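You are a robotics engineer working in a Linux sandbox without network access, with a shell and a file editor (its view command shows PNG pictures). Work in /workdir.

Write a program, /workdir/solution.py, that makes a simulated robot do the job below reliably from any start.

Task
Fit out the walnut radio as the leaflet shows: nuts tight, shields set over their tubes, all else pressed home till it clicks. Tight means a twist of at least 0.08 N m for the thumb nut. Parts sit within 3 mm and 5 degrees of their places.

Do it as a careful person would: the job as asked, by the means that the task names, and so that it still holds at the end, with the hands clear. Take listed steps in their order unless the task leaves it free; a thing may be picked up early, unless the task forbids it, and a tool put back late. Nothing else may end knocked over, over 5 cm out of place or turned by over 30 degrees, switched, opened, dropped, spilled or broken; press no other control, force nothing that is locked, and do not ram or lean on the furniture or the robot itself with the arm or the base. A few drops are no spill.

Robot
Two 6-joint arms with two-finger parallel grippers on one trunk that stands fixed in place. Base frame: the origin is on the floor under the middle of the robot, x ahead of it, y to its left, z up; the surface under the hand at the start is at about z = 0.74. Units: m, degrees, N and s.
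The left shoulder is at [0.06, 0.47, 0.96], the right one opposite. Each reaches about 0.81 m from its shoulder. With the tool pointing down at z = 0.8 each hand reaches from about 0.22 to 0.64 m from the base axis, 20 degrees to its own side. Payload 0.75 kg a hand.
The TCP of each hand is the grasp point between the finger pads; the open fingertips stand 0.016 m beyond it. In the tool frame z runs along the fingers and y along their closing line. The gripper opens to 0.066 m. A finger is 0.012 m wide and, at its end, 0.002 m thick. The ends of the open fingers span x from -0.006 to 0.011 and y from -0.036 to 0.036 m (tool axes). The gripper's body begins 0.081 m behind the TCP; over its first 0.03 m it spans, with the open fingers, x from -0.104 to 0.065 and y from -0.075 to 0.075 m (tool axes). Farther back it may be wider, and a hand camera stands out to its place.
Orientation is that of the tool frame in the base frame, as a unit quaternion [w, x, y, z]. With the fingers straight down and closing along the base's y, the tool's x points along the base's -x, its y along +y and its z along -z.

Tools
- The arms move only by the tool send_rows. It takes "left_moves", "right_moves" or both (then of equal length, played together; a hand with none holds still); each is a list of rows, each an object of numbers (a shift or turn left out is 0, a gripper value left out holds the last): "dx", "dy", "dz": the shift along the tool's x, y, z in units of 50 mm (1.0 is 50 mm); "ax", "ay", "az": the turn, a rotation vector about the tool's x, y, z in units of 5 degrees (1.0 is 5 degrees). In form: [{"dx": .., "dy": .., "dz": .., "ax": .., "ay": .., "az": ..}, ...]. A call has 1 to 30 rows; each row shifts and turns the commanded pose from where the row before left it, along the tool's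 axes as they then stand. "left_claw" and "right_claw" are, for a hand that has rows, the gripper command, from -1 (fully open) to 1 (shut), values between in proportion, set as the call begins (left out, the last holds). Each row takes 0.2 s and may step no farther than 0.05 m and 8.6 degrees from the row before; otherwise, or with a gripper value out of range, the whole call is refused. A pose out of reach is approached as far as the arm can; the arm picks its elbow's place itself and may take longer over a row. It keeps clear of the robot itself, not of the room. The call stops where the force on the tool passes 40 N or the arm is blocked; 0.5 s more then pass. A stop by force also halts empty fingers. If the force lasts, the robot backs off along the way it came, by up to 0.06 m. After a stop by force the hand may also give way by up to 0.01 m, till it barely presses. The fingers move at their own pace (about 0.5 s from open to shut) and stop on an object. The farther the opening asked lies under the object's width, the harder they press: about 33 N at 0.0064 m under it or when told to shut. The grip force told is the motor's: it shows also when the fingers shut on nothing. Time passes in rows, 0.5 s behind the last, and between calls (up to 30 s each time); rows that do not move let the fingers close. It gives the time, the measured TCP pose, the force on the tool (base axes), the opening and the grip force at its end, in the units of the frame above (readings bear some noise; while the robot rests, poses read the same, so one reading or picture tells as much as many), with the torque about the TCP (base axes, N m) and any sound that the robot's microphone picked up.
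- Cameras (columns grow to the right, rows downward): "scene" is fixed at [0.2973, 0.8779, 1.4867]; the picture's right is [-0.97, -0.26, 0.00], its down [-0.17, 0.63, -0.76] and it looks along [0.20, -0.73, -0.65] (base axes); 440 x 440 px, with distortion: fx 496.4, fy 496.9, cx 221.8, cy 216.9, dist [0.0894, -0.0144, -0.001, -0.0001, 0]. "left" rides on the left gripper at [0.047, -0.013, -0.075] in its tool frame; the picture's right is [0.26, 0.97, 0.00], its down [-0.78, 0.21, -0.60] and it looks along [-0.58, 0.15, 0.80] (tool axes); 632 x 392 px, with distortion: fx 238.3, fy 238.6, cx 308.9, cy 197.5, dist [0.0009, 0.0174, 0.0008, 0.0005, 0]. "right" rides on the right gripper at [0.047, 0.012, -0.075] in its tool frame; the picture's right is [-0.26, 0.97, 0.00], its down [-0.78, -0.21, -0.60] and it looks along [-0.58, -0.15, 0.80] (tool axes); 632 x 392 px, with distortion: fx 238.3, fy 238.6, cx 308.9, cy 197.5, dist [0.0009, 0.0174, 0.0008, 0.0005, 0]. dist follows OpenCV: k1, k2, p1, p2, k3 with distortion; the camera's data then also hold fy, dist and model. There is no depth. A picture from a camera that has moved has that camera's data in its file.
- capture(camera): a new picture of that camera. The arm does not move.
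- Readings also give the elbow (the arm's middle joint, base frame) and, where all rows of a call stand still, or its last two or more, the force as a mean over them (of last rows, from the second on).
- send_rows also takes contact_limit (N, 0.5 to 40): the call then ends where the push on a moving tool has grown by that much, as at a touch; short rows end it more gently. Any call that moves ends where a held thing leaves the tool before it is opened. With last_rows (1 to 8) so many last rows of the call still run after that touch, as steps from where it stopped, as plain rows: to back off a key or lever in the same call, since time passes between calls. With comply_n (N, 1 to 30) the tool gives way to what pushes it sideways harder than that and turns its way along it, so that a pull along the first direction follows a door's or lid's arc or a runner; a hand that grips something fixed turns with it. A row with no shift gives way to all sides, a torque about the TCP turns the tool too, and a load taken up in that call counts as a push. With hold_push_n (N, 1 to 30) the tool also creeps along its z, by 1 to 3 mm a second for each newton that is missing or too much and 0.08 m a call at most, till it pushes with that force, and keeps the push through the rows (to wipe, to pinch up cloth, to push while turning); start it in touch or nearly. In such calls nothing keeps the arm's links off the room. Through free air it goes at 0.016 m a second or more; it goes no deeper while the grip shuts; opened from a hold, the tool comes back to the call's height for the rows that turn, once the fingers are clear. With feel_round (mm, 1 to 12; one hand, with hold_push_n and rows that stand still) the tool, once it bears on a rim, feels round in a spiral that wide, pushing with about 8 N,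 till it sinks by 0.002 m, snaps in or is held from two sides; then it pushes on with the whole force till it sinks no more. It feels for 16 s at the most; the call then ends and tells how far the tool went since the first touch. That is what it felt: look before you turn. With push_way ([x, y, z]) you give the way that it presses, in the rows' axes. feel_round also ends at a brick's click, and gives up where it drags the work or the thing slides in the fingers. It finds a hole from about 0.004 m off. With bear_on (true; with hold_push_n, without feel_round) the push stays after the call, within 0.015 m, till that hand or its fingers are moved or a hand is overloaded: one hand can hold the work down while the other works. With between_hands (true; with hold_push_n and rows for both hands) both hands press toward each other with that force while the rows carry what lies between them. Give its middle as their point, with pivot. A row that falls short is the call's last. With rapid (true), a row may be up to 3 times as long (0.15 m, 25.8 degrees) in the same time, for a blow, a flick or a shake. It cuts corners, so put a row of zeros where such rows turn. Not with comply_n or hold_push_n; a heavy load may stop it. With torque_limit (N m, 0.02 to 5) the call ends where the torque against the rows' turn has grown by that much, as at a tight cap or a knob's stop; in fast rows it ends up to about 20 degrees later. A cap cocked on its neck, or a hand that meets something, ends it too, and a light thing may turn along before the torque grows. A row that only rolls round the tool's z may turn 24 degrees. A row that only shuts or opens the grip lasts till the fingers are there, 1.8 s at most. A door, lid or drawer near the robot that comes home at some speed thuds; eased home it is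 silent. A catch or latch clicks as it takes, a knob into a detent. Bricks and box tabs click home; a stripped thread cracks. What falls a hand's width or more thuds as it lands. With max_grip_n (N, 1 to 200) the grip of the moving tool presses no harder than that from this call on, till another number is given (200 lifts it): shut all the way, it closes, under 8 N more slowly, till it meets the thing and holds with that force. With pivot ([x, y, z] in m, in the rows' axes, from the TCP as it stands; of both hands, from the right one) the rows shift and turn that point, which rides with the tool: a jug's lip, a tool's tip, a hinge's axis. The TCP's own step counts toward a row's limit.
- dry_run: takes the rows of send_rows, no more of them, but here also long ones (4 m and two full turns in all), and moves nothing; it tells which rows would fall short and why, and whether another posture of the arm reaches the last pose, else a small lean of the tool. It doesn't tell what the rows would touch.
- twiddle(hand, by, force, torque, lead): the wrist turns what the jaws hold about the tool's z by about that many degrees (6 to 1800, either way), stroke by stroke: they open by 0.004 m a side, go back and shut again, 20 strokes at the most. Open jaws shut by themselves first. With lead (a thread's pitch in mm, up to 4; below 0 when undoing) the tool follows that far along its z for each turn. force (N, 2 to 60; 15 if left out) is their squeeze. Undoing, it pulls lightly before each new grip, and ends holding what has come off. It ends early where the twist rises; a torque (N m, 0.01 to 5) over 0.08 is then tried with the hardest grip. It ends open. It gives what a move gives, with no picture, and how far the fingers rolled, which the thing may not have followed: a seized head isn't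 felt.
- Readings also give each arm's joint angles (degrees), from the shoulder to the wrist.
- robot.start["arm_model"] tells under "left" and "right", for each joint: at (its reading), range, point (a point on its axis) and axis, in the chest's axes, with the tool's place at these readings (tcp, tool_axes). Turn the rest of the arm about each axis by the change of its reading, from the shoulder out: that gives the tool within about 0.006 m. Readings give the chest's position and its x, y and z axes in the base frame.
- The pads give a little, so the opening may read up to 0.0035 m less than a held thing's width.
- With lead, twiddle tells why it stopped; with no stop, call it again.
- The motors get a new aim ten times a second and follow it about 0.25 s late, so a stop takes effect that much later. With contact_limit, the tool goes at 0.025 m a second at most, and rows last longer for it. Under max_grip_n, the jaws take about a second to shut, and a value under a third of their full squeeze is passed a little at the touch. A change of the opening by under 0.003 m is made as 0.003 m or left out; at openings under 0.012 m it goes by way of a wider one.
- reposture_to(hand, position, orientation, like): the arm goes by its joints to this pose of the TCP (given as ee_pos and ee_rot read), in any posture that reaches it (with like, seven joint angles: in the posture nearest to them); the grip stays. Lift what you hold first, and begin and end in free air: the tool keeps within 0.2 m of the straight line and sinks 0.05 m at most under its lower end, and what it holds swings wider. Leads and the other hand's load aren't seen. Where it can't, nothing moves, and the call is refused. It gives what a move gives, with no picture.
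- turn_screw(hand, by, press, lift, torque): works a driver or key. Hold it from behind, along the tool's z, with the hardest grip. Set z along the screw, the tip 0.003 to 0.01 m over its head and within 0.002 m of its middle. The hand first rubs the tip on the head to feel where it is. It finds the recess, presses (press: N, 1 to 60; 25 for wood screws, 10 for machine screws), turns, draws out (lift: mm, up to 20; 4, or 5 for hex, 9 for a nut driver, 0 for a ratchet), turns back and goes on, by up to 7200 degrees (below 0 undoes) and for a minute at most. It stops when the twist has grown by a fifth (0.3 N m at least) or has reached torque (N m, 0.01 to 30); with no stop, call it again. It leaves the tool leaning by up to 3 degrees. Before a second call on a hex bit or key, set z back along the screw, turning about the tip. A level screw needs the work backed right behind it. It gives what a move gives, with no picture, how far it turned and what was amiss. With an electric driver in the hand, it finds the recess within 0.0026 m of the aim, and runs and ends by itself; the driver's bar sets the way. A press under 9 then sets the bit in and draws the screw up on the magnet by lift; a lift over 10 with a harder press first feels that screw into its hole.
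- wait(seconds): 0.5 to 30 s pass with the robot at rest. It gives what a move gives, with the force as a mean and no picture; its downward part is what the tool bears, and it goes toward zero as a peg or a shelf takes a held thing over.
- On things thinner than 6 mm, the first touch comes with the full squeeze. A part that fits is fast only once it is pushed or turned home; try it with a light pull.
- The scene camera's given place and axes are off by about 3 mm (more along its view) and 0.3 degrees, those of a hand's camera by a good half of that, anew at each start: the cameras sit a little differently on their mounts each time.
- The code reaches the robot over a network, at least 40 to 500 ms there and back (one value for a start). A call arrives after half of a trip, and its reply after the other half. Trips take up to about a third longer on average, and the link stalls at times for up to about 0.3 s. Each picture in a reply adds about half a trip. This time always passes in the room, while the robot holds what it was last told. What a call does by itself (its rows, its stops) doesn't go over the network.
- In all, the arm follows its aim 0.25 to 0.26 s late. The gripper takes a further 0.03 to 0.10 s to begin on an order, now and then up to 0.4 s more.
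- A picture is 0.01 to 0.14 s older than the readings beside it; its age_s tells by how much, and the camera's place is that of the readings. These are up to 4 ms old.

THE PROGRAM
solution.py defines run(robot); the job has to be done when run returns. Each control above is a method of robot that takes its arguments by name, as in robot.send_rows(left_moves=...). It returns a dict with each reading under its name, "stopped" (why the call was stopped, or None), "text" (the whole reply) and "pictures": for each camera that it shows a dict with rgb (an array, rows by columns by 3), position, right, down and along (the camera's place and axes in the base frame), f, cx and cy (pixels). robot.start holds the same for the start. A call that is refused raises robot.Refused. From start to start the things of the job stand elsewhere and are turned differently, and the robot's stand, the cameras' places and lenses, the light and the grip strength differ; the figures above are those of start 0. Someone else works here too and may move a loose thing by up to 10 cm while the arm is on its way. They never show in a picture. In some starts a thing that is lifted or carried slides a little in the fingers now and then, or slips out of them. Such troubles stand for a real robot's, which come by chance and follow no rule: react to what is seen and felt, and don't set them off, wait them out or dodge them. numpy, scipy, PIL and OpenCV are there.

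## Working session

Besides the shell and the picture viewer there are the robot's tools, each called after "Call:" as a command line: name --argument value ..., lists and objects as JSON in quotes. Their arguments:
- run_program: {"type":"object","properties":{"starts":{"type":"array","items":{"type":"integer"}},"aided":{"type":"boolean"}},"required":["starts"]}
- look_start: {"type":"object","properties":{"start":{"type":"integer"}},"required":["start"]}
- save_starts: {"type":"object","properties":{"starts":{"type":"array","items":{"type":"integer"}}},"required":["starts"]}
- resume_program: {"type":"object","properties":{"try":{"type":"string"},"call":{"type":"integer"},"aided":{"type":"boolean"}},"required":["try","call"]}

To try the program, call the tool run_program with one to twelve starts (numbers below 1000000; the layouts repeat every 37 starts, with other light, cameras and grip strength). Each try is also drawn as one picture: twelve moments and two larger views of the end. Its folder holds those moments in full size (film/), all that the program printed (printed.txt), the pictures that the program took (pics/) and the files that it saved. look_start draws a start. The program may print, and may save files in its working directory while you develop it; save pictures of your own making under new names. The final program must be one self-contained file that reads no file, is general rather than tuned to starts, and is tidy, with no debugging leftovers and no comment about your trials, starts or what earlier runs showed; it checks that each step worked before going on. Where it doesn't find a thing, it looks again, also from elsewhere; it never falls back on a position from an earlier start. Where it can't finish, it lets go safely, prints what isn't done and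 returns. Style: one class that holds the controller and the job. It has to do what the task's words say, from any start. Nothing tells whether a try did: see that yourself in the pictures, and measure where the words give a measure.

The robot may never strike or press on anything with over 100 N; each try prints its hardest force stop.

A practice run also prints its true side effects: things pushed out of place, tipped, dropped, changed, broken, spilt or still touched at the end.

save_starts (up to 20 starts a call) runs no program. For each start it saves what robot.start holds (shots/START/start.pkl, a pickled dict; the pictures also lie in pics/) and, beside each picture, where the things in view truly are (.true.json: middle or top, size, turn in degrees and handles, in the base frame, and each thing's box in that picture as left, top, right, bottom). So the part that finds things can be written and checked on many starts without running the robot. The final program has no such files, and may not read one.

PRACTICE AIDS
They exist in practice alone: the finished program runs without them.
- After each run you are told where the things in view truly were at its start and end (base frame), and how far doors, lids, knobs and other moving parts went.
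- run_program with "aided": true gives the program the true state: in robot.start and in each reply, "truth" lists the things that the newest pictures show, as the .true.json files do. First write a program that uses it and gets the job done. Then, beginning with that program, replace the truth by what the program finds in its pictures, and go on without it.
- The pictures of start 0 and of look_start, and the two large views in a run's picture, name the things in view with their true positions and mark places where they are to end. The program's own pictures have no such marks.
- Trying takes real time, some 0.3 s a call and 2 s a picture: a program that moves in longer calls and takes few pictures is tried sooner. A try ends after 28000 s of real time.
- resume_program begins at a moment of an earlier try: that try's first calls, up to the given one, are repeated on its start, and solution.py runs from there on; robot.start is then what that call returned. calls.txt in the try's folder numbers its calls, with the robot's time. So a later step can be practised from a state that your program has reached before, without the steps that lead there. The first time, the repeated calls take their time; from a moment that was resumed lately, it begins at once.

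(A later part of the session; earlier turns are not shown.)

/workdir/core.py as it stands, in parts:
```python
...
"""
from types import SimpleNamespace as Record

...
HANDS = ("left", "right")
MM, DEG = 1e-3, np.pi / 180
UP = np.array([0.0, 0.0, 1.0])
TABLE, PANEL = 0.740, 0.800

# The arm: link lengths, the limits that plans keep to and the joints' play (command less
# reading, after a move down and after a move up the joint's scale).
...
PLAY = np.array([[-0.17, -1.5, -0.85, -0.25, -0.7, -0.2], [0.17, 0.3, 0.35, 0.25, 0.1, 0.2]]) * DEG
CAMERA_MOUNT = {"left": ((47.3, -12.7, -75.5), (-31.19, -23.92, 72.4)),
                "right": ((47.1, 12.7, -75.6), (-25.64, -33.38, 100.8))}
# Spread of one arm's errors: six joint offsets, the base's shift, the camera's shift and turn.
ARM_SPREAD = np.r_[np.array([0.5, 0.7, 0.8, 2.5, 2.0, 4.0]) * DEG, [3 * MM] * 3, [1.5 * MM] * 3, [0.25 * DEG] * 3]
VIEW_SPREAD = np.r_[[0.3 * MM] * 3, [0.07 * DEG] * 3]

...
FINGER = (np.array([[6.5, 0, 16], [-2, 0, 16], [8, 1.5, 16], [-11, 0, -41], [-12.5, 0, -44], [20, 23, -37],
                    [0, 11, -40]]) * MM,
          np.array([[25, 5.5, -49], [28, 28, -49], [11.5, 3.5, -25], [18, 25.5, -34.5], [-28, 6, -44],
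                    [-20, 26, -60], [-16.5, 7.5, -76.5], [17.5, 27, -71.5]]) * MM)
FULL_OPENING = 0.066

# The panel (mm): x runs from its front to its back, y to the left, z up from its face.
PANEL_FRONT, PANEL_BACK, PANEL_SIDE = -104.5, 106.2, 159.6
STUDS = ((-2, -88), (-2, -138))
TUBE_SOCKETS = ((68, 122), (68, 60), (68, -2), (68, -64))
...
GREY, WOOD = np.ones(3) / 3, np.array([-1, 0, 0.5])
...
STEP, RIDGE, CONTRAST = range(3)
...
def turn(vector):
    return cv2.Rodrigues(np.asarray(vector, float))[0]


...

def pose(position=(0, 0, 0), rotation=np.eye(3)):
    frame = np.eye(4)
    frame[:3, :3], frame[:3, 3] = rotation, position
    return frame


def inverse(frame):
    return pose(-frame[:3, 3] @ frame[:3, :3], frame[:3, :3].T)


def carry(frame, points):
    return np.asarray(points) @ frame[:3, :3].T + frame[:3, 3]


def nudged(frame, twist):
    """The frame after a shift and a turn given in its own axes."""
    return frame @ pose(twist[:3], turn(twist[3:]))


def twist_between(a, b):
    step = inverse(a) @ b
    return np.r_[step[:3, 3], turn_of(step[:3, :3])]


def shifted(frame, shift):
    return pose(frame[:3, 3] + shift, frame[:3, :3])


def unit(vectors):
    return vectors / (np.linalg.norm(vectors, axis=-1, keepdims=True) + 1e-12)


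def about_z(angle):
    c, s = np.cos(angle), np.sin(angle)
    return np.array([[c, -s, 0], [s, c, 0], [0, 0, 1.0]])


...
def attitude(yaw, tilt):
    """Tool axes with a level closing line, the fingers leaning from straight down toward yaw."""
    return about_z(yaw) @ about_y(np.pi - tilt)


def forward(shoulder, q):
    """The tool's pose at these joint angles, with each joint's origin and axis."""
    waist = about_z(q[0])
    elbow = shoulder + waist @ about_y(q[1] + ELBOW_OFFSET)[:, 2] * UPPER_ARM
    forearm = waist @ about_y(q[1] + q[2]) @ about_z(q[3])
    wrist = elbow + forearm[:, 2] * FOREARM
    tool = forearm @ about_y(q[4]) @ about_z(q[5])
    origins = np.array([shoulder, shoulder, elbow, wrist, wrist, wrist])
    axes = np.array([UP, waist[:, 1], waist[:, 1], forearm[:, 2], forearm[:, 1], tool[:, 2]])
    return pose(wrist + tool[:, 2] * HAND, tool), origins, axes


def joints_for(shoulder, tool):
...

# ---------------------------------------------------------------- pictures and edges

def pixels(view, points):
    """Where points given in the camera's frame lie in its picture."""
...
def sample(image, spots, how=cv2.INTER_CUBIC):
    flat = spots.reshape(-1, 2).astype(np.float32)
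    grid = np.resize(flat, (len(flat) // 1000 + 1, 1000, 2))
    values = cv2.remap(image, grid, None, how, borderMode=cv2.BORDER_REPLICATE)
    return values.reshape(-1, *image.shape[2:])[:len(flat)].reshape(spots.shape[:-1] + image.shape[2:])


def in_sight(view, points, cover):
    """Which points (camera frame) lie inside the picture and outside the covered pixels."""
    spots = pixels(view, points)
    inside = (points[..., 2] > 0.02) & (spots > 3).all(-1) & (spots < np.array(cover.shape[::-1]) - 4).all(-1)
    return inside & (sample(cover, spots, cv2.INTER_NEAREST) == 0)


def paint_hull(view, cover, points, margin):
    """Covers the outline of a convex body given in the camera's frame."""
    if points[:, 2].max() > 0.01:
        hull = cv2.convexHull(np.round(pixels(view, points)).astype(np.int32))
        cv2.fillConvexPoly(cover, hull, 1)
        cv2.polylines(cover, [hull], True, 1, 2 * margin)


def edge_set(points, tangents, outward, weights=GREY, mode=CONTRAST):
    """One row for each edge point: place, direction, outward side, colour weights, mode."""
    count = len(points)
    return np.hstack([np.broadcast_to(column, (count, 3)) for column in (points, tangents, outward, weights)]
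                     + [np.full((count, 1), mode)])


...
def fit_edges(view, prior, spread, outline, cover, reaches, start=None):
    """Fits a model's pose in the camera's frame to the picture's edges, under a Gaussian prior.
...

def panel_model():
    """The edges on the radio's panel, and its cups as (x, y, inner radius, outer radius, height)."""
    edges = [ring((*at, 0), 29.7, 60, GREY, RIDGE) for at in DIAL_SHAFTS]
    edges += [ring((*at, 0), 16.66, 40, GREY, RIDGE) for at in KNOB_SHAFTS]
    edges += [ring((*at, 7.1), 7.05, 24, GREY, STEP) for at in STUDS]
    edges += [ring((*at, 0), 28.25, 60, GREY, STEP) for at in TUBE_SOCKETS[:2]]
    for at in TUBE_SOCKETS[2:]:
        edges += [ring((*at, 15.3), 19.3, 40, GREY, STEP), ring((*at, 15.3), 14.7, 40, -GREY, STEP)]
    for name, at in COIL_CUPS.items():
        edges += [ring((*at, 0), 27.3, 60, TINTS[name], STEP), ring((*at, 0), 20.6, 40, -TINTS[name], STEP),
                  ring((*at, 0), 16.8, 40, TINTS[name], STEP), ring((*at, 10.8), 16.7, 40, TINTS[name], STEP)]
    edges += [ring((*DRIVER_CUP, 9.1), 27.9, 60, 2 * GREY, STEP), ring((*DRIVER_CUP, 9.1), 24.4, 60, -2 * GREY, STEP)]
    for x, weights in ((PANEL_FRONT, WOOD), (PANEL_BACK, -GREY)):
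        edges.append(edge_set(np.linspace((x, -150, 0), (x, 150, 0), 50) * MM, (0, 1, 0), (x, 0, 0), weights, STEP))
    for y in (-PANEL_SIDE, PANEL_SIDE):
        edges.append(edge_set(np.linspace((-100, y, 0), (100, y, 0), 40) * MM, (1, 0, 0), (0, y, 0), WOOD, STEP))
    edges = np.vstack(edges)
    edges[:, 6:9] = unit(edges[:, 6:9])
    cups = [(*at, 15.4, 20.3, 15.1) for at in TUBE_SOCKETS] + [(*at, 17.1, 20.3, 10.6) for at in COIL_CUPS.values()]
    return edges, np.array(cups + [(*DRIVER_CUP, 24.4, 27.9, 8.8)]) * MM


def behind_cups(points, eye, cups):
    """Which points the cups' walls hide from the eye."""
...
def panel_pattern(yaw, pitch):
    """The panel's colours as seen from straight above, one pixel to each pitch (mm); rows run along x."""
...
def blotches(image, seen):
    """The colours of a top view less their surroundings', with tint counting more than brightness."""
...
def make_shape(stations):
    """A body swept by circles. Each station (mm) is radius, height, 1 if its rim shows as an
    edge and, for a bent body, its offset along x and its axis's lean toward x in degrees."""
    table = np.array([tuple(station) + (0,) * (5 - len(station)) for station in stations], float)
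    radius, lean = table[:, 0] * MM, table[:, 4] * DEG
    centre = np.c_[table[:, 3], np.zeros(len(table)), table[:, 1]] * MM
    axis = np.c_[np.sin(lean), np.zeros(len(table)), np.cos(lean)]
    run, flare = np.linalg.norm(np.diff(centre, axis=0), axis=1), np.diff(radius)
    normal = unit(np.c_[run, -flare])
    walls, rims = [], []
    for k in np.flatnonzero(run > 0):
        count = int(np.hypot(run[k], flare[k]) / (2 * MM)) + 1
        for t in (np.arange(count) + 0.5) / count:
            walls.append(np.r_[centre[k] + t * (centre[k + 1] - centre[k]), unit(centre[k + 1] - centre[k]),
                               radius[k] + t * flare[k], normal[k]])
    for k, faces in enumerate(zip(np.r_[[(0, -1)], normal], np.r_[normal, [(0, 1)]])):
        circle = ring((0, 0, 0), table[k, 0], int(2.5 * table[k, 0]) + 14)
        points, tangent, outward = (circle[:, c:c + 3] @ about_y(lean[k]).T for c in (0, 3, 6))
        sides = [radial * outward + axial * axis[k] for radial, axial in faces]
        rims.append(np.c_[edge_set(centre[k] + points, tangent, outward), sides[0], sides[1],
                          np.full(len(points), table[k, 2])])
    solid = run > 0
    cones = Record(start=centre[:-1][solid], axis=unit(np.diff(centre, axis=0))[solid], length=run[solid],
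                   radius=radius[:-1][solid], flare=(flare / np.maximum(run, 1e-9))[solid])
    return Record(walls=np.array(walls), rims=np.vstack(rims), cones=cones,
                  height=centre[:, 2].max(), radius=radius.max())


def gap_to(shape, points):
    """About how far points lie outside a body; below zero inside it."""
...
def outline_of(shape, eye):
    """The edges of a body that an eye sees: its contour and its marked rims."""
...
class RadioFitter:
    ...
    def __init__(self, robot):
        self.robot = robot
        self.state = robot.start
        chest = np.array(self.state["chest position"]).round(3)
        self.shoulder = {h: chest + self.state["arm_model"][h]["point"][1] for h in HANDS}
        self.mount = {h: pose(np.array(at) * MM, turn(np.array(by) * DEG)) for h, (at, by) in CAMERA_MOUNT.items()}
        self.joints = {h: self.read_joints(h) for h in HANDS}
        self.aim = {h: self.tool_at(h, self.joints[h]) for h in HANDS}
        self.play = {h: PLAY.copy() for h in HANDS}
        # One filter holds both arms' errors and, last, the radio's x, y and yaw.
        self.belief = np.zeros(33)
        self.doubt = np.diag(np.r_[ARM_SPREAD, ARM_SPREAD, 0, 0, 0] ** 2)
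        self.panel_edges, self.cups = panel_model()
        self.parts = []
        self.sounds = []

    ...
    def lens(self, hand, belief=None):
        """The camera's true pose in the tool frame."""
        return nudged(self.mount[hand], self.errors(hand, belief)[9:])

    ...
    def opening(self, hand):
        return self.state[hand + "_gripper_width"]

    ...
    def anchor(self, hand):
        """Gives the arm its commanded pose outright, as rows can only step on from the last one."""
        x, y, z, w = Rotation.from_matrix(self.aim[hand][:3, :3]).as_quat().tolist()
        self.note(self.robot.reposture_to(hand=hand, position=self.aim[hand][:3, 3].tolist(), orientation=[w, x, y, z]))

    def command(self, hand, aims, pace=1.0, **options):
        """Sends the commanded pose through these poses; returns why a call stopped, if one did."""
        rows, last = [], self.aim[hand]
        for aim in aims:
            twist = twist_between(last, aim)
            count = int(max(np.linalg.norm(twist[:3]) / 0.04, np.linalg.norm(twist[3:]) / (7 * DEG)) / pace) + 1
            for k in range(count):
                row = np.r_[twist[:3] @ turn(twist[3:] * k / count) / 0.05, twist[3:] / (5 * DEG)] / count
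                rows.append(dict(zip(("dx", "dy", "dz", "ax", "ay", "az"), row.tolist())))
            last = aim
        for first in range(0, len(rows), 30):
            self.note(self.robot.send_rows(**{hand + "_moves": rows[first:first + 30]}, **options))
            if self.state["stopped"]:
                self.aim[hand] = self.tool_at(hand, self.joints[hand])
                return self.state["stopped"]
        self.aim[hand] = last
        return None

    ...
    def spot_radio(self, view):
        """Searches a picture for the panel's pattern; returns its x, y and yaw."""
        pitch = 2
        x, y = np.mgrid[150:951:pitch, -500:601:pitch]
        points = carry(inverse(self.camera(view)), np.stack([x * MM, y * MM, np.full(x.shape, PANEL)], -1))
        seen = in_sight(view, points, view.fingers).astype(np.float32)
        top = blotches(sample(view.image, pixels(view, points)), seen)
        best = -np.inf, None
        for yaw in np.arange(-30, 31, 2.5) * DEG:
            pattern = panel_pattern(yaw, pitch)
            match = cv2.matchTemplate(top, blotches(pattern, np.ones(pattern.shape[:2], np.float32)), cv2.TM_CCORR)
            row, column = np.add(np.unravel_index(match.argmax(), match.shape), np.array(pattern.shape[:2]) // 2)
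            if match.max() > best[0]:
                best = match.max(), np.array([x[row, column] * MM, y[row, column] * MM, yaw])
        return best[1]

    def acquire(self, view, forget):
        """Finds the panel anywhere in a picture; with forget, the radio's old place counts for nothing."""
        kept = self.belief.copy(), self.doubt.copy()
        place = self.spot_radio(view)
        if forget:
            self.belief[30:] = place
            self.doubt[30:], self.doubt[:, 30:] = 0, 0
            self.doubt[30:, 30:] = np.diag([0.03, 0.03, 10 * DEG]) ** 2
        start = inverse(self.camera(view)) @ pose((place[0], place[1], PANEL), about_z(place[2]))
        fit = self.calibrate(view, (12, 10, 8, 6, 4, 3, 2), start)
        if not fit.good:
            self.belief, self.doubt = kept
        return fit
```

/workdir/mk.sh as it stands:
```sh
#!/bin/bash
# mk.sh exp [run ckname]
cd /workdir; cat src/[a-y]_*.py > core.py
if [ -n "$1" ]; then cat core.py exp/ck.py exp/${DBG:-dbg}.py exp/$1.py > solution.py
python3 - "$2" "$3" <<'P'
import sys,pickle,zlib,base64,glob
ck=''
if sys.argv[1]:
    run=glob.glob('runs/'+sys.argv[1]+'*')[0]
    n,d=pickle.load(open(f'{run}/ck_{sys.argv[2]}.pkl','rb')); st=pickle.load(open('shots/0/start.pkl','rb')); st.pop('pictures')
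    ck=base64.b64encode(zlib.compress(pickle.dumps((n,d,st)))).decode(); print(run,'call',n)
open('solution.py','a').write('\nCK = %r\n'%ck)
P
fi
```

View /workdir/v/a.png

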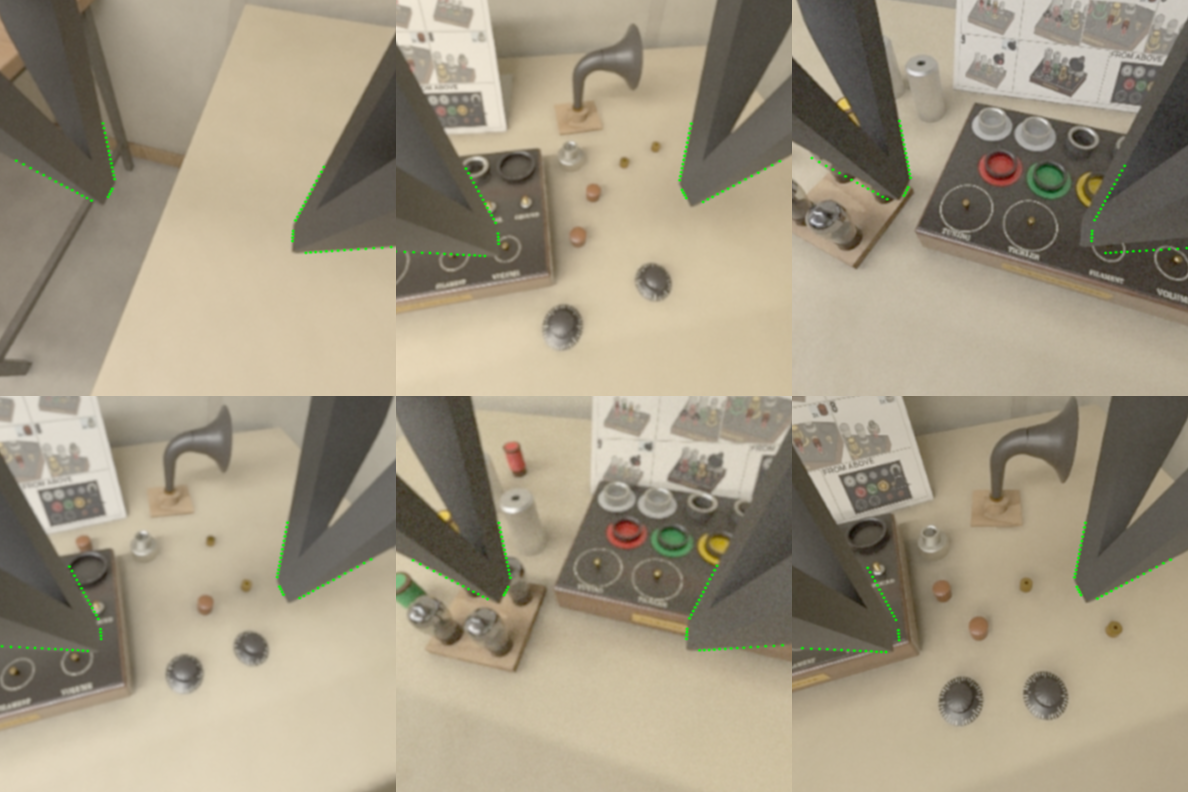

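```bash
cd /workdir; mkdir -p old; cp -r src old/src1; cp exp/dbg.py old/; python3 - <<'E'
import re
s=open('src/a_head.py').read()
a=s.index('# The arm: link'); b=s.index('CAMERA_MOUNT')
s=s[:a]+'''# The arm: link lengths, the limits that plans keep to, and its soft joints. A joint's command
# leads its reading by its sag, give or take its play; the sag grows with the wrist's reach.
UPPER_ARM, FOREARM, HAND = np.hypot(0.3, 0.06), 0.3, 0.2
ELBOW_OFFSET = np.arctan2(0.06, 0.3)
JOINT_LOW = np.array([-120, -60, 32, -130, 14, -165]) * DEG
JOINT_HIGH = np.array([120, 66, 155, 130, 118, 165]) * DEG
SAG = np.array([0, -0.1, -0.4, 0, -0.1, 0]) * DEG
SAG_PER_REACH = np.array([0, -2.2, 0, 0, 0, 0]) * DEG
PLAY = np.array([0.17, 0.6, 0.25, 0.15, 0.15, 0.1]) * DEG
SAG_LEARNING = np.array([0.5, 0.5, 0.4, 0.15, 0.25, 0.15])
STIFFNESS = np.array([100, 275, 245, 100, 115, 100])
'''+s[b:]
s=s.replace("[1.5 * MM] * 3, [0.25 * DEG] * 3]","\n                   np.array([1.1, 1.1, 2.0]) * MM, [0.2 * DEG] * 3]").replace("[3 * MM] * 3, \n","[3 * MM] * 3,\n")
s=s.replace("FULL_OPENING = 0.066\n","""# Its edges as the camera sees them: from, to, outward side, number of points.
FINGER_EDGES = (((-2, 0.1, 14.6), (-9.1, 1.9, -6.6), (-1, -1, 0), 14), ((8.8, 2.4, 14.4), (14.4, 13.5, -12), (1, 1, 1), 14),
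                ((1.2, 0, 16.2), (4.8, 0, 16.2), (0, -1, 1), 4))
# The rest of the hand as boxes (mm): palm, wrist, camera and the block opposite the camera.
HAND_BOXES = (((-32, -55, -150), (32, 55, -100)), ((-35, -35, -235), (35, 35, -150)),
              ((30, -28, -100), (65, 28, -66)), ((-106, -27, -135), (-32, 27, -81)))
FULL_OPENING = 0.066
PAD = np.array([2.5, 0, 10]) * MM
""")
s=s.replace("STUDS = ((-2","CABINET = np.array([109, 164]) * MM\nSTUDS = ((-2")
open('src/a_head.py','w').write(s)
s=open('src/c_vis.py').read()
s=s.replace('''def panel_model():''','''def edge_field(image):
    """For each pixel, the direction of the edge there as a vector of twice its angle, 0 to 1 long."""
    level = np.log(image + 15)
    gx, gy = (cv2.Sobel(level, cv2.CV_32F, dx, 1 - dx, scale=1 / 8) for dx in (1, 0))
    xx, xy, yy = ((a * b).sum(2) for a, b in ((gx, gx), (gx, gy), (gy, gy)))
    return cv2.GaussianBlur(np.dstack([xx - yy, 2 * xy]) / (xx + yy + 0.04 ** 2)[..., None], (0, 0), 0.8)


def match_edges(view, field, frame, edges, shifts):
    """For each shift (camera axes) of a model: how well its edges lie along the picture's, summed,
    and how many of them are in sight. field holds the edge field and, third, what isn't covered."""
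    here = carry(frame, edges[:, :3])
    x, y = unit(pixels(view, here + 1e-4 * edges[:, 3:6] @ frame[:3, :3].T) - pixels(view, here)).T
    found = sample(field, pixels(view, (here + shifts[:, None]).astype(np.float32)), cv2.INTER_LINEAR)
    return found[..., 0] @ (y * y - x * x) - found[..., 1] @ (2 * x * y), found[..., 2].sum(1)


def finger_model(opening):
    edges = []
    for side in ((1, 1, 1), (1, -1, 1)):
        for start, end, outward, count in FINGER_EDGES:
            points = np.linspace(start, end, count) * MM + (0, opening / 2, 0)
            edges.append(edge_set(points * side, unit(points[-1] - points[0]) * side, np.multiply(outward, side), -GREY, STEP))
    return np.vstack(edges)


def panel_model():''')
open('src/c_vis.py','w').write(s)
E
cat > src/c_xkinds.py <<'E'


def kind(stations, grip, width, entry, rest, home=0.0, press=None, clearance=0.7):
    """A sort of part (mm): where it is gripped and how wide it is there, how high above the panel
    its foot meets its place, comes to rest and sits when home, and where fingertips can press it
    (height and opening)."""
    return Record(shape=make_shape(stations), grip=grip * MM, width=width * MM, entry=entry * MM, rest=rest * MM,
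                  home=home * MM, press=press and np.array(press) * MM, clearance=clearance * MM)


HORN_BEND = [(12.2 + 6.2 * t, 87.5 + 38.2 * np.sin(t * np.pi / 2), 0, 38.2 * (1 - np.cos(t * np.pi / 2)), 90 * t)
             for t in np.linspace(0, 1, 7)]
HORN_BELL = [(18.4 + 38.8 * (0.23 * t + 0.77 * t ** 3.27), 125.7, t == 1, 38.2 + 62.8 * t, 90)
             for t in np.linspace(0, 1, 8)[1:]]
KINDS = {
    "nut": kind([(9.4, 0, 1), (9.4, 14, 1), (2.6, 14, 1)], grip=8.5, width=18.8, entry=20, rest=13, home=7.1),
    "tube": kind([(14.5, 0, 1), (14.5, 30, 1), (13, 30, 0), (14.5, 38, 0), (17.3, 50, 0), (18.8, 62, 0), (18.2, 72, 0),
                  (15.5, 80, 0), (9.3, 85, 0), (3, 90, 0)], grip=62, width=36, entry=15.3, rest=1, press=(84, 20)),
    "shield": kind([(23.8, 0, 1), (23.8, 95.8, 1), (20.9, 100, 1), (6.8, 100, 1)],
                   grip=78, width=47.6, entry=90, rest=0, clearance=1.5),
    "coil": kind([(15.7, 0, 1), (15.7, 17.9, 0), (16.7, 17.9, 1), (16.7, 54.5, 1), (15.7, 54.5, 0), (15.7, 57.3, 0),
                  (17.5, 57.3, 1), (17.5, 60.9, 0), (16.5, 62, 0), (12.2, 62, 1)],
                 grip=44, width=33.4, entry=10.8, rest=1, press=(62, 0)),
    "dial": kind([(27, 0, 1), (27, 1.5, 0), (14.5, 9, 0), (14.5, 21, 0), (12.4, 23, 0), (9, 24, 0)],
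                 grip=18, width=29, entry=14, rest=1, press=(24, 0)),
    "knob": kind([(13, 0, 1), (13, 21.2, 0), (11.2, 22.8, 0), (8.8, 24, 0)],
                 grip=14, width=26, entry=14, rest=1, press=(24, 0)),
    "driver": kind([(23.8, 0, 1), (23.8, 25, 0), (22.4, 26, 0), (13.8, 26, 0), (13.8, 45.4, 0), (13.2, 46, 0), (9.3, 46, 1)],
                   grip=37, width=27.6, entry=9.1, rest=1, press=(46, 21)),
    "horn": kind([(9, 0, 1), (9, 20, 0), (12, 20, 1), (12, 24, 1), (9.6, 24, 0)] + HORN_BEND + HORN_BELL,
                 grip=55, width=22, entry=46, rest=27, home=26),
}


def hand_points(opening):
    """Points all over the hand in the tool frame; the first 12 lie on the fingertips."""
    tip = np.linspace(FINGER[0][:2], FINGER[0][[2, 1]] + (0, 0, -0.012), 3).reshape(-1, 3)
    linkage = np.array([(x, y, z) for x in (-28, 28) for y in (10, 42) for z in (-81, -105)]) * MM
    pieces = [np.linspace(piece[:, None], piece[None], 6).reshape(-1, 3) for piece in FINGER + (linkage,)]
    finger = np.unique(np.round(np.vstack(pieces) / (4 * MM)), axis=0) * 4 * MM
    finger = finger[finger[:, 2] < 0]
    points = [(piece + (0, opening / 2, 0)) * (1, side, 1) for piece in (tip, finger) for side in (1, -1)]
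    for low, high in HAND_BOXES:
        grid = np.stack(np.meshgrid(*[np.linspace(a, b, (b - a) // 16 + 2) for a, b in zip(low, high)]), -1).reshape(-1, 3)
        points.append(grid[((grid == low) | (grid == high)).any(1)] * MM)
    return np.vstack(points)
E
cat > src/d_cls.py <<'E'


class RadioFitter:
    """Controls both arms and does the job. One hand works at a time while the other is parked.

    A step that doesn't work out raises RuntimeError, and the part is then tried afresh.
    """

    def __init__(self, robot):
        self.robot = robot
        self.state = robot.start
        chest = np.array(self.state["chest position"]).round(3)
        self.shoulder = {h: chest + self.state["arm_model"][h]["point"][1] for h in HANDS}
        self.mount = {h: pose(np.array(at) * MM, turn(np.array(by) * DEG)) for h, (at, by) in CAMERA_MOUNT.items()}
        self.joints = {h: self.read_joints(h) for h in HANDS}
        self.aim = {h: None for h in HANDS}
        self.sag = {h: SAG.copy() for h in HANDS}
        # One filter holds both arms' errors and, last, the radio's x, y and yaw.
        self.belief = np.zeros(33)
        self.doubt = np.diag(np.r_[ARM_SPREAD, ARM_SPREAD, 0, 0, 0] ** 2)
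        self.panel_edges, self.cups = panel_model()
        self.hand = HANDS[0]
        self.parts = []
        self.load = None
        self.sounds = []

    # ------------------------------------------------------------ where the arms are

    def read_joints(self, hand):
        w, x, y, z = self.state[hand + "_ee_rot"]
        tool = pose(self.state[hand + "_ee_pos"], Rotation.from_quat([x, y, z, w]).as_matrix())
        return joints_for(self.shoulder[hand], tool)

    def errors(self, hand, belief=None):
        belief = self.belief if belief is None else belief
        return belief[:15] if hand == "left" else belief[15:30]

    def tool_at(self, hand, joints, belief=None):
        """Where the tool truly is at these joint readings."""
        errors = self.errors(hand, belief)
        return shifted(forward(self.shoulder[hand], joints + errors[:6])[0], errors[6:9])

    def tool(self):
        return self.tool_at(self.hand, self.joints[self.hand])

    def lens(self, hand, belief=None):
        """The camera's true pose in the tool frame."""
        return nudged(self.mount[hand], self.errors(hand, belief)[9:])

    def readings_for(self, hand, tool):
        errors = self.errors(hand)
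        return joints_for(self.shoulder[hand], shifted(tool, -errors[6:9])) - errors[:6]

    def reaches(self, hand, tool):
        joints = self.readings_for(hand, tool)
        return (joints > JOINT_LOW).all() and (joints < JOINT_HIGH).all()

    def bearing(self, hand, point):
        x, y = point[:2] - self.shoulder[hand][:2]
        return np.arctan2(y, x)

    def opening(self):
        return self.state[self.hand + "_gripper_width"]

    def radio(self, belief=None):
        x, y, yaw = (self.belief if belief is None else belief)[30:]
        return pose((x, y, PANEL), about_z(yaw))

    # ------------------------------------------------------------ moving

    def note(self, reply):
        self.state = reply
        self.joints = {h: self.read_joints(h) for h in HANDS}
        self.sounds.append(reply.get("heard", ""))

    def resting_lead(self, joints):
        reach = UPPER_ARM * np.sin(joints[1] + ELBOW_OFFSET) + FOREARM * np.sin(joints[1] + joints[2])
        return self.sag[self.hand] + SAG_PER_REACH * reach

    def anchor(self):
        """Gives the arm its commanded pose outright, as rows can only step on from the last one."""
        joints = self.joints[self.hand]
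        aim = self.aim[self.hand] = forward(self.shoulder[self.hand], joints + self.resting_lead(joints))[0]
        x, y, z, w = Rotation.from_matrix(aim[:3, :3]).as_quat().tolist()
        self.note(self.robot.reposture_to(hand=self.hand, position=aim[:3, 3].tolist(), orientation=[w, x, y, z]))

    def command(self, aims, **options):
        """Sends the commanded pose through these poses; returns why a call stopped, if one did."""
        rows, last = [], self.aim[self.hand]
        for aim in aims:
            twist = twist_between(last, aim)
            count = int(max(np.linalg.norm(twist[:3]) / 0.048, np.linalg.norm(twist[3:]) / (8.4 * DEG))) + 1
            for k in range(count):
                row = np.r_[twist[:3] @ turn(twist[3:] * k / count) / 0.05, twist[3:] / (5 * DEG)] / count
                rows.append(dict(zip(("dx", "dy", "dz", "ax", "ay", "az"), row.tolist())))
            last = aim
        for first in range(0, len(rows), 30):
            self.note(self.robot.send_rows(**{self.hand + "_moves": rows[first:first + 30]}, **options))
            stopped = self.state["stopped"]
            if stopped:
                self.anchor()
                return stopped
        self.aim[self.hand] = last
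        return None

    def follow(self, way, push=0.0, pause=0, **options):
        """Moves through these joint readings, each command leading by the joints' sag and play.

        With push (N) the commands also lead by what makes the pads bear straight down that hard.
        Without it they end in the middle of the play, so that the arm doesn't creep on.
        """
        shoulder, last = self.shoulder[self.hand], self.joints[self.hand]
        play = np.clip(joints_for(shoulder, self.aim[self.hand]) - last - self.resting_lead(last), -PLAY, PLAY)
        aims = [self.aim[self.hand]] * pause
        for joints in way:
            moving = np.abs(joints - last) > 0.04 * DEG
            play, last = np.where(moving, np.sign(joints - last) * PLAY, play), np.where(moving, joints, last)
            tool, origins, axes = forward(shoulder, joints + self.errors(self.hand)[:6])
            load = -push * np.cross(axes, carry(tool, PAD) - origins)[:, 2] / STIFFNESS
            resting = joints + self.resting_lead(joints) + load
            aims.append(forward(shoulder, resting + play)[0])
        aims += [aims[-1]] * 2 + [forward(shoulder, resting)[0]] * (0 if push else 2)
        return self.command(aims, **options)

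    def line(self, start, end, step=0.03):
        """The joint readings along a straight move of the tool."""
        twist = twist_between(start, end)
        count = int(max(np.linalg.norm(twist[:3]) / step, np.linalg.norm(twist[3:]) / (6 * DEG))) + 1
        return [self.readings_for(self.hand, nudged(start, twist * k / count)) for k in range(1, count + 1)]

    def drive(self, way, **options):
        """A move through free air. What the joints fall short by at its end is taken for sag."""
        stopped = self.follow(way, **options)
        if stopped:
            raise RuntimeError(stopped)
        self.sag[self.hand] += SAG_LEARNING * np.clip(way[-1] - self.joints[self.hand], -0.5 * DEG, 0.5 * DEG)

    def go(self, tool, step=0.03, **options):
        self.drive(self.line(self.tool(), tool, step), **options)

    def settle(self, tool, point, across, along, tries=6):
        """Corrects the tool's pose till a point of it lies this near its goal, level and in height."""
        for _ in range(tries):
            self.go(tool, 4 * MM)
            miss = carry(self.tool(), point) - carry(tool, point)
            if np.hypot(*miss[:2]) < across and abs(miss[2]) < along:
                break

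    def jaws(self, opening):
        """The option of a call that sets the fingers to this opening."""
        return {self.hand + "_claw": float(np.clip(1 - 2 * opening / FULL_OPENING, -1, 1))}

    def grip(self, opening, **options):
        self.command([self.aim[self.hand]] * 3, **self.jaws(opening), **options)

    # ------------------------------------------------------------ looking

    def look(self):
        return self.view_of(self.hand, self.robot.capture(camera=self.hand)["pictures"][self.hand], self.opening())

    def view_of(self, hand, shot, opening):
        axes = Rotation.from_matrix(np.array([shot["right"], shot["down"], shot["along"]]).T).as_matrix()
        tool = pose(shot["position"], axes) @ inverse(self.mount[hand])
        view = Record(hand=hand, joints=joints_for(self.shoulder[hand], tool), opening=opening,
                      image=cv2.GaussianBlur(shot["rgb"].astype(np.float32), (0, 0), 0.6),
                      focal=np.array([shot["f"], shot["fy"]]), centre=np.array([shot["cx"], shot["cy"]]),
                      dist=np.array(shot["dist"]), fingers=np.zeros(shot["rgb"].shape[:2], np.uint8))
        view.field = edge_field(view.image)
        for piece in FINGER:
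            for side in (1, -1):
                corners = (piece + (0, opening / 2, 0)) * (1, side, 1)
                paint_hull(view, view.fingers, carry(inverse(self.lens(hand)), corners), 6)
        return view

    def camera(self, view, belief=None):
        return self.tool_at(view.hand, view.joints, belief) @ self.lens(view.hand, belief)

    def cover(self, view, behind=None):
        """The pixels taken up by the fingers and the known parts, or by those in front of one part."""
        cover, to_camera = view.fingers.copy(), inverse(self.camera(view))
        frames = [to_camera @ (self.tool_at(view.hand, view.joints) @ part.held if part is self.load else part.frame)
                  for part in self.parts]
        ranges = [np.linalg.norm(carry(frame, (0, 0, part.kind.grip))) for part, frame in zip(self.parts, frames)]
        limit = min([np.inf] + [r for part, r in zip(self.parts, ranges) if part is behind])
        for part, frame, distance in zip(self.parts, frames, ranges):
            if distance < limit:
                paint_hull(view, cover, carry(frame, part.kind.shape.rims[::3, :3]), 2)
        return cover

    def learn(self, view, place, outline, cover, reaches, least, start=None):
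        """Fits a model whose pose in the camera's frame follows from the filter's state. If the
        share of its edges that was found is at least this, the filter learns from it."""
        prior = place(self.belief)
        slopes = np.array([twist_between(prior, place(self.belief + step)) for step in np.eye(33) * 1e-5]).T / 1e-5
        jitter = np.array([twist_between(prior, pose(s[:3], turn(s[3:])) @ prior) for s in np.diag(VIEW_SPREAD)])
        spread = slopes @ self.doubt @ slopes.T + jitter.T @ jitter
        fit = fit_edges(view, prior, spread, outline, cover, reaches, start)
        fit.good = fit.share > least and fit.count > 40
        if fit.good:
            gain = self.doubt @ slopes.T @ np.linalg.inv(spread)
            self.belief = self.belief + gain @ twist_between(prior, fit.frame)
            self.doubt = self.doubt - gain @ (spread - fit.spread) @ gain.T
        return fit

    def learn_panel(self, view, reaches=(5, 3, 2), start=None):
        def outline(eye):
            return self.panel_edges[~behind_cups(self.panel_edges[:, :3], eye, self.cups)]

        return self.learn(view, lambda belief: inverse(self.camera(view, belief)) @ self.radio(belief),
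                          outline, self.cover(view), reaches, 0.55, start)

    def learn_fingers(self, view):
        return self.learn(view, lambda belief: inverse(self.lens(view.hand, belief)), lambda eye: finger_model(view.opening),
                          np.zeros_like(view.fingers), (12, 10, 6, 4, 3, 2), 0.8)

    def spot_radio(self, view):
        """Searches a picture for the panel's pattern; returns its x, y and yaw."""
        pitch = 2
        x, y = np.mgrid[150:951:pitch, -500:601:pitch]
        points = carry(inverse(self.camera(view)), np.stack([x * MM, y * MM, np.full(x.shape, PANEL)], -1))
        seen = in_sight(view, points, view.fingers).astype(np.float32)
        top = blotches(sample(view.image, pixels(view, points)), seen)
        best = -np.inf, None
        for yaw in np.arange(-30, 31, 2.5) * DEG:
            pattern = panel_pattern(yaw, pitch)
            match = cv2.matchTemplate(top, blotches(pattern, np.ones(pattern.shape[:2], np.float32)), cv2.TM_CCORR)
            row, column = np.add(np.unravel_index(match.argmax(), match.shape), np.array(pattern.shape[:2]) // 2)
            if match.max() > best[0]:
                best = match.max(), np.array([x[row, column] * MM, y[row, column] * MM, yaw])
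        return best[1]

    def acquire(self, view, forget):
        """Finds the panel anywhere in a picture; with forget, the radio's old place counts for nothing."""
        kept = self.belief.copy(), self.doubt.copy()
        place = self.spot_radio(view)
        if forget:
            self.belief[30:] = place
            self.doubt[30:], self.doubt[:, 30:] = 0, 0
            self.doubt[30:, 30:] = np.diag([0.03, 0.03, 10 * DEG]) ** 2
        start = inverse(self.camera(view)) @ pose((place[0], place[1], PANEL), about_z(place[2]))
        fit = self.learn_panel(view, (12, 10, 8, 6, 4, 3, 2), start)
        if not fit.good:
            self.belief, self.doubt = kept
        return fit

    def sight(self, view, part, frame, guesses, shifts, spread):
        """Measures a part that is expected at frame, with this spread in its own axes.

        The fit starts from the best of the guessed frames, each tried with every shift (base axes).
        """
        camera, cover, shape = self.camera(view), self.cover(view, part), part.kind.shape
        field = masked_field(view, cover)
        best = -np.inf, frame
        for guess in guesses:
            edges = outline_of(shape, carry(inverse(guess), camera[:3, 3]))
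            fitting, seen = match_edges(view, field, inverse(camera) @ guess, edges, shifts @ camera[:3, :3])
            score = fitting / (seen + 15)
            if score.max() > best[0]:
                best = score.max(), shifted(guess, shifts[score.argmax()])
        fit = fit_edges(view, inverse(camera) @ frame, np.diag(spread) ** 2, lambda eye: outline_of(shape, eye),
                        cover, (5, 3, 2, 2), inverse(camera) @ best[1])
        fit.frame, fit.score = camera @ fit.frame, best[0]
        return fit
E
cat >> src/c_vis.py <<'E'
E
python3 - <<'E'
s=open('/workdir/src/c_vis.py').read()
s=s.replace('''def match_edges(''','''def masked_field(view, cover):
    """A picture's edge field and, third, whether a pixel is in sight."""
    seen = np.pad(1 - cover[2:-2, 2:-2], 2).astype(np.float32)[..., None]
    return np.dstack([view.field * seen, seen])


def match_edges(''').replace("and how many of them are in sight. field holds the edge field and, third, what isn't covered.","and how many of them are in sight.")
open('/workdir/src/c_vis.py','w').write(s)
s=open('/workdir/src/b_geo.py').read()
s=s.replace('''def forward(''','''def grid(*ranges):
    """All points of a grid; each range is half its extent and its pitch, or 0."""
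    axes = [np.arange(-round(r[0] / r[1]), round(r[0] / r[1]) + 1) * r[1] if r else [0.0] for r in ranges]
    return np.stack(np.meshgrid(*axes, indexing="ij"), -1).reshape(-1, len(ranges))


def forward(''')
open('/workdir/src/b_geo.py','w').write(s)
s=open('/workdir/src/c_xkinds.py').read().replace('grid','box')
open('/workdir/src/c_xkinds.py','w').write(s)
E
cat > src/f_plan.py <<'E'

    # ------------------------------------------------------------ planning

    def room(self, points, but=None):
        """How far each point lies from the table, the radio and the parts."""
        local = carry(inverse(self.radio()), points)
        outside = np.c_[np.abs(local[:, :2]) - CABINET, local[:, 2]]
        gaps = np.minimum(points[:, 2] - TABLE, np.linalg.norm(np.maximum(outside, 0), axis=1) + np.minimum(outside.max(1), 0))
        for part in self.parts:
            if part is not self.load and part is not but:
                local, shape = carry(inverse(part.frame), points), part.kind.shape
                near = np.linalg.norm(local - shape.middle, axis=1) < shape.span + 0.03
                if near.any():
                    gaps[near] = np.minimum(gaps[near], gap_to(shape, local[near]))
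        return gaps

    def strain(self, hand, tool, opening, rise):
        """How awkward a pose is that is entered from this high above it; infinite out of reach."""
        poses = [shifted(tool, height * UP) for height in np.linspace(0, rise, int(rise / 0.03) + 2)]
        if not all(self.reaches(hand, each) for each in poses):
            return np.inf
        points = hand_points(round(opening, 3))
        gaps = np.min([self.room(carry(each, points)) for each in poses], 0)
        gaps[:12] += 12 * MM
        joints = self.readings_for(hand, tool) / DEG
        return ((max(0, 14 - gaps.min() / MM) / 4) ** 2 + (max(0, 60 - joints[2]) / 14) ** 2
                + (max(0, 35 - joints[4]) / 14) ** 2 + (joints[3] / 70) ** 2)

    def holding(self, hand, point, tilt, swing):
        """The tool's pose with its pads at a point, leaning by tilt and swung off the arm's plane."""
        axes = attitude(self.bearing(hand, point) + swing, tilt)
        return pose(point - axes @ PAD, axes)

    def best_swing(self, hand, point, tilt, opening, rise):
        """The strain and the pose of the least awkward way to hold something at a point."""
        options = []
        for swing in np.arange(-90, 91, 15) * DEG:
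            tool = self.holding(hand, point, tilt, swing)
            options.append((self.strain(hand, tool, opening, rise) + (swing / (50 * DEG)) ** 2, tool))
        return min(options, key=lambda option: option[0])

    def plan_carry(self, hands, parts, place):
        """Picks the hand, the part and the poses that bring one of these parts to a place best."""
        kind, plans = parts[0].kind, []
        opening, above = kind.width + 0.012, kind.shape.height - kind.grip + 0.025
        for hand in hands:
            for tilt in np.arange(0, 56, 7.5) * DEG:
                cost, put = self.best_swing(hand, place + kind.grip * UP, tilt, opening, max(above, kind.entry + 0.02))
                for part in parts if cost < np.inf else ():
                    more, take = self.best_swing(hand, carry(part.frame, kind.grip * UP), tilt, opening + 0.004, above)
                    plans.append(Record(cost=cost + more + (tilt / (25 * DEG)) ** 2, hand=hand, part=part, take=take, put=put))
        return min(plans + [Record(cost=np.inf)], key=lambda plan: plan.cost)

    def swept_points(self):
        """Points on the hand and on what it holds, in the tool frame."""
        points = hand_points(round(self.opening(), 3))[::3]
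        return np.vstack([points, carry(self.load.held, self.load.kind.shape.rims[::5, :3])]) if self.load else points

    def raised(self, tool, floor):
        """The pose lifted till nothing hangs below floor, and drawn in as far as the arm needs for that."""
        lift = max(0, floor - carry(tool, self.swept_points())[:, 2].min()) * UP
        inward = -about_z(self.bearing(self.hand, tool[:3, 3]))[:, 0]
        options = [shifted(tool, lift + back * inward) for back in np.arange(0, 0.2, 0.005)]
        return next((option for option in options if self.reaches(self.hand, option)), tool)

    def travel(self, goal, **options):
        """Moves to a pose over whatever stands between, no higher than needed."""
        here, points, ways = self.tool(), self.swept_points(), []
        for floor in np.arange(0.86, 1.07, 0.025):
            up, over = self.raised(here, floor), self.raised(goal, floor)
            first, last = self.readings_for(self.hand, up), self.readings_for(self.hand, over)
            count = int(np.abs((last - first) / (np.array([3.5, 3.5, 4, 7, 7, 7]) * DEG)).max()) + 2
            across = list(np.linspace(first, last, count)[1:])
            gap = min(self.room(carry(self.tool_at(self.hand, joints), points)).min() for joints in [first] + across)
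            ways.append((gap, self.line(here, up) + across + self.line(over, goal, 0.02)))
            if gap > 0.024:
                break
        self.drive(max(ways, key=lambda way: way[0])[1], **options)

    def facing(self, position, tilt, swing=0, roll=0):
        """A pose of the working hand; angles in degrees, with y, swing and roll as for the left hand."""
        side = 1 if self.hand == "left" else -1
        position = np.multiply(position, (1, side, 1))
        axes = attitude(self.bearing(self.hand, position) + side * swing * DEG, tilt * DEG)
        return pose(position, axes @ about_z(side * roll * DEG))

    def park(self):
        self.travel(self.facing((0.33, 0.45, 1.05), 10))

    def use(self, hand):
        if hand != self.hand:
            self.park()
            self.hand = hand
E
python3 - <<'E'
s=open('/workdir/src/c_wshape.py').read()
s=s.replace('''    return Record(walls=np.array(walls), rims=np.vstack(rims), cones=cones,
                  height=centre[:, 2].max(), radius=radius.max())''','''    rims = np.vstack(rims)
    middle = (rims[:, :3].min(0) + rims[:, :3].max(0)) / 2
    return Record(walls=np.array(walls), rims=rims, cones=cones, height=rims[:, 2].max(), radius=radius.max(),
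                  middle=middle, span=np.linalg.norm(rims[:, :3] - middle, axis=1).max())''')
open('/workdir/src/c_wshape.py','w').write(s)
s=open('/workdir/src/c_xkinds.py').read().replace('def hand_points','@lru_cache(None)\ndef hand_points')
open('/workdir/src/c_xkinds.py','w').write(s)
s=open('/workdir/src/a_head.py').read().replace('from types','from functools import lru_cache\nfrom types')
open('/workdir/src/a_head.py','w').write(s)
E
./mk.sh; python3 -c "
from core import *
print(hand_points(.03).shape)"
```

```text
Traceback (most recent call last):
  File "<string>", line 3, in <module>
    print(hand_points(.03).shape)
          ~~~~~~~~~~~^^^^^
  File "/workdir/core.py", line 449, in hand_points
    box = np.stack(np.meshbox(*[np.linspace(a, b, (b - a) // 16 + 2) for a, b in zip(low, high)]), -1).reshape(-1, 3)
                   ^^^^^^^^^^
AttributeError: module 'numpy' has no attribute 'meshbox'
```

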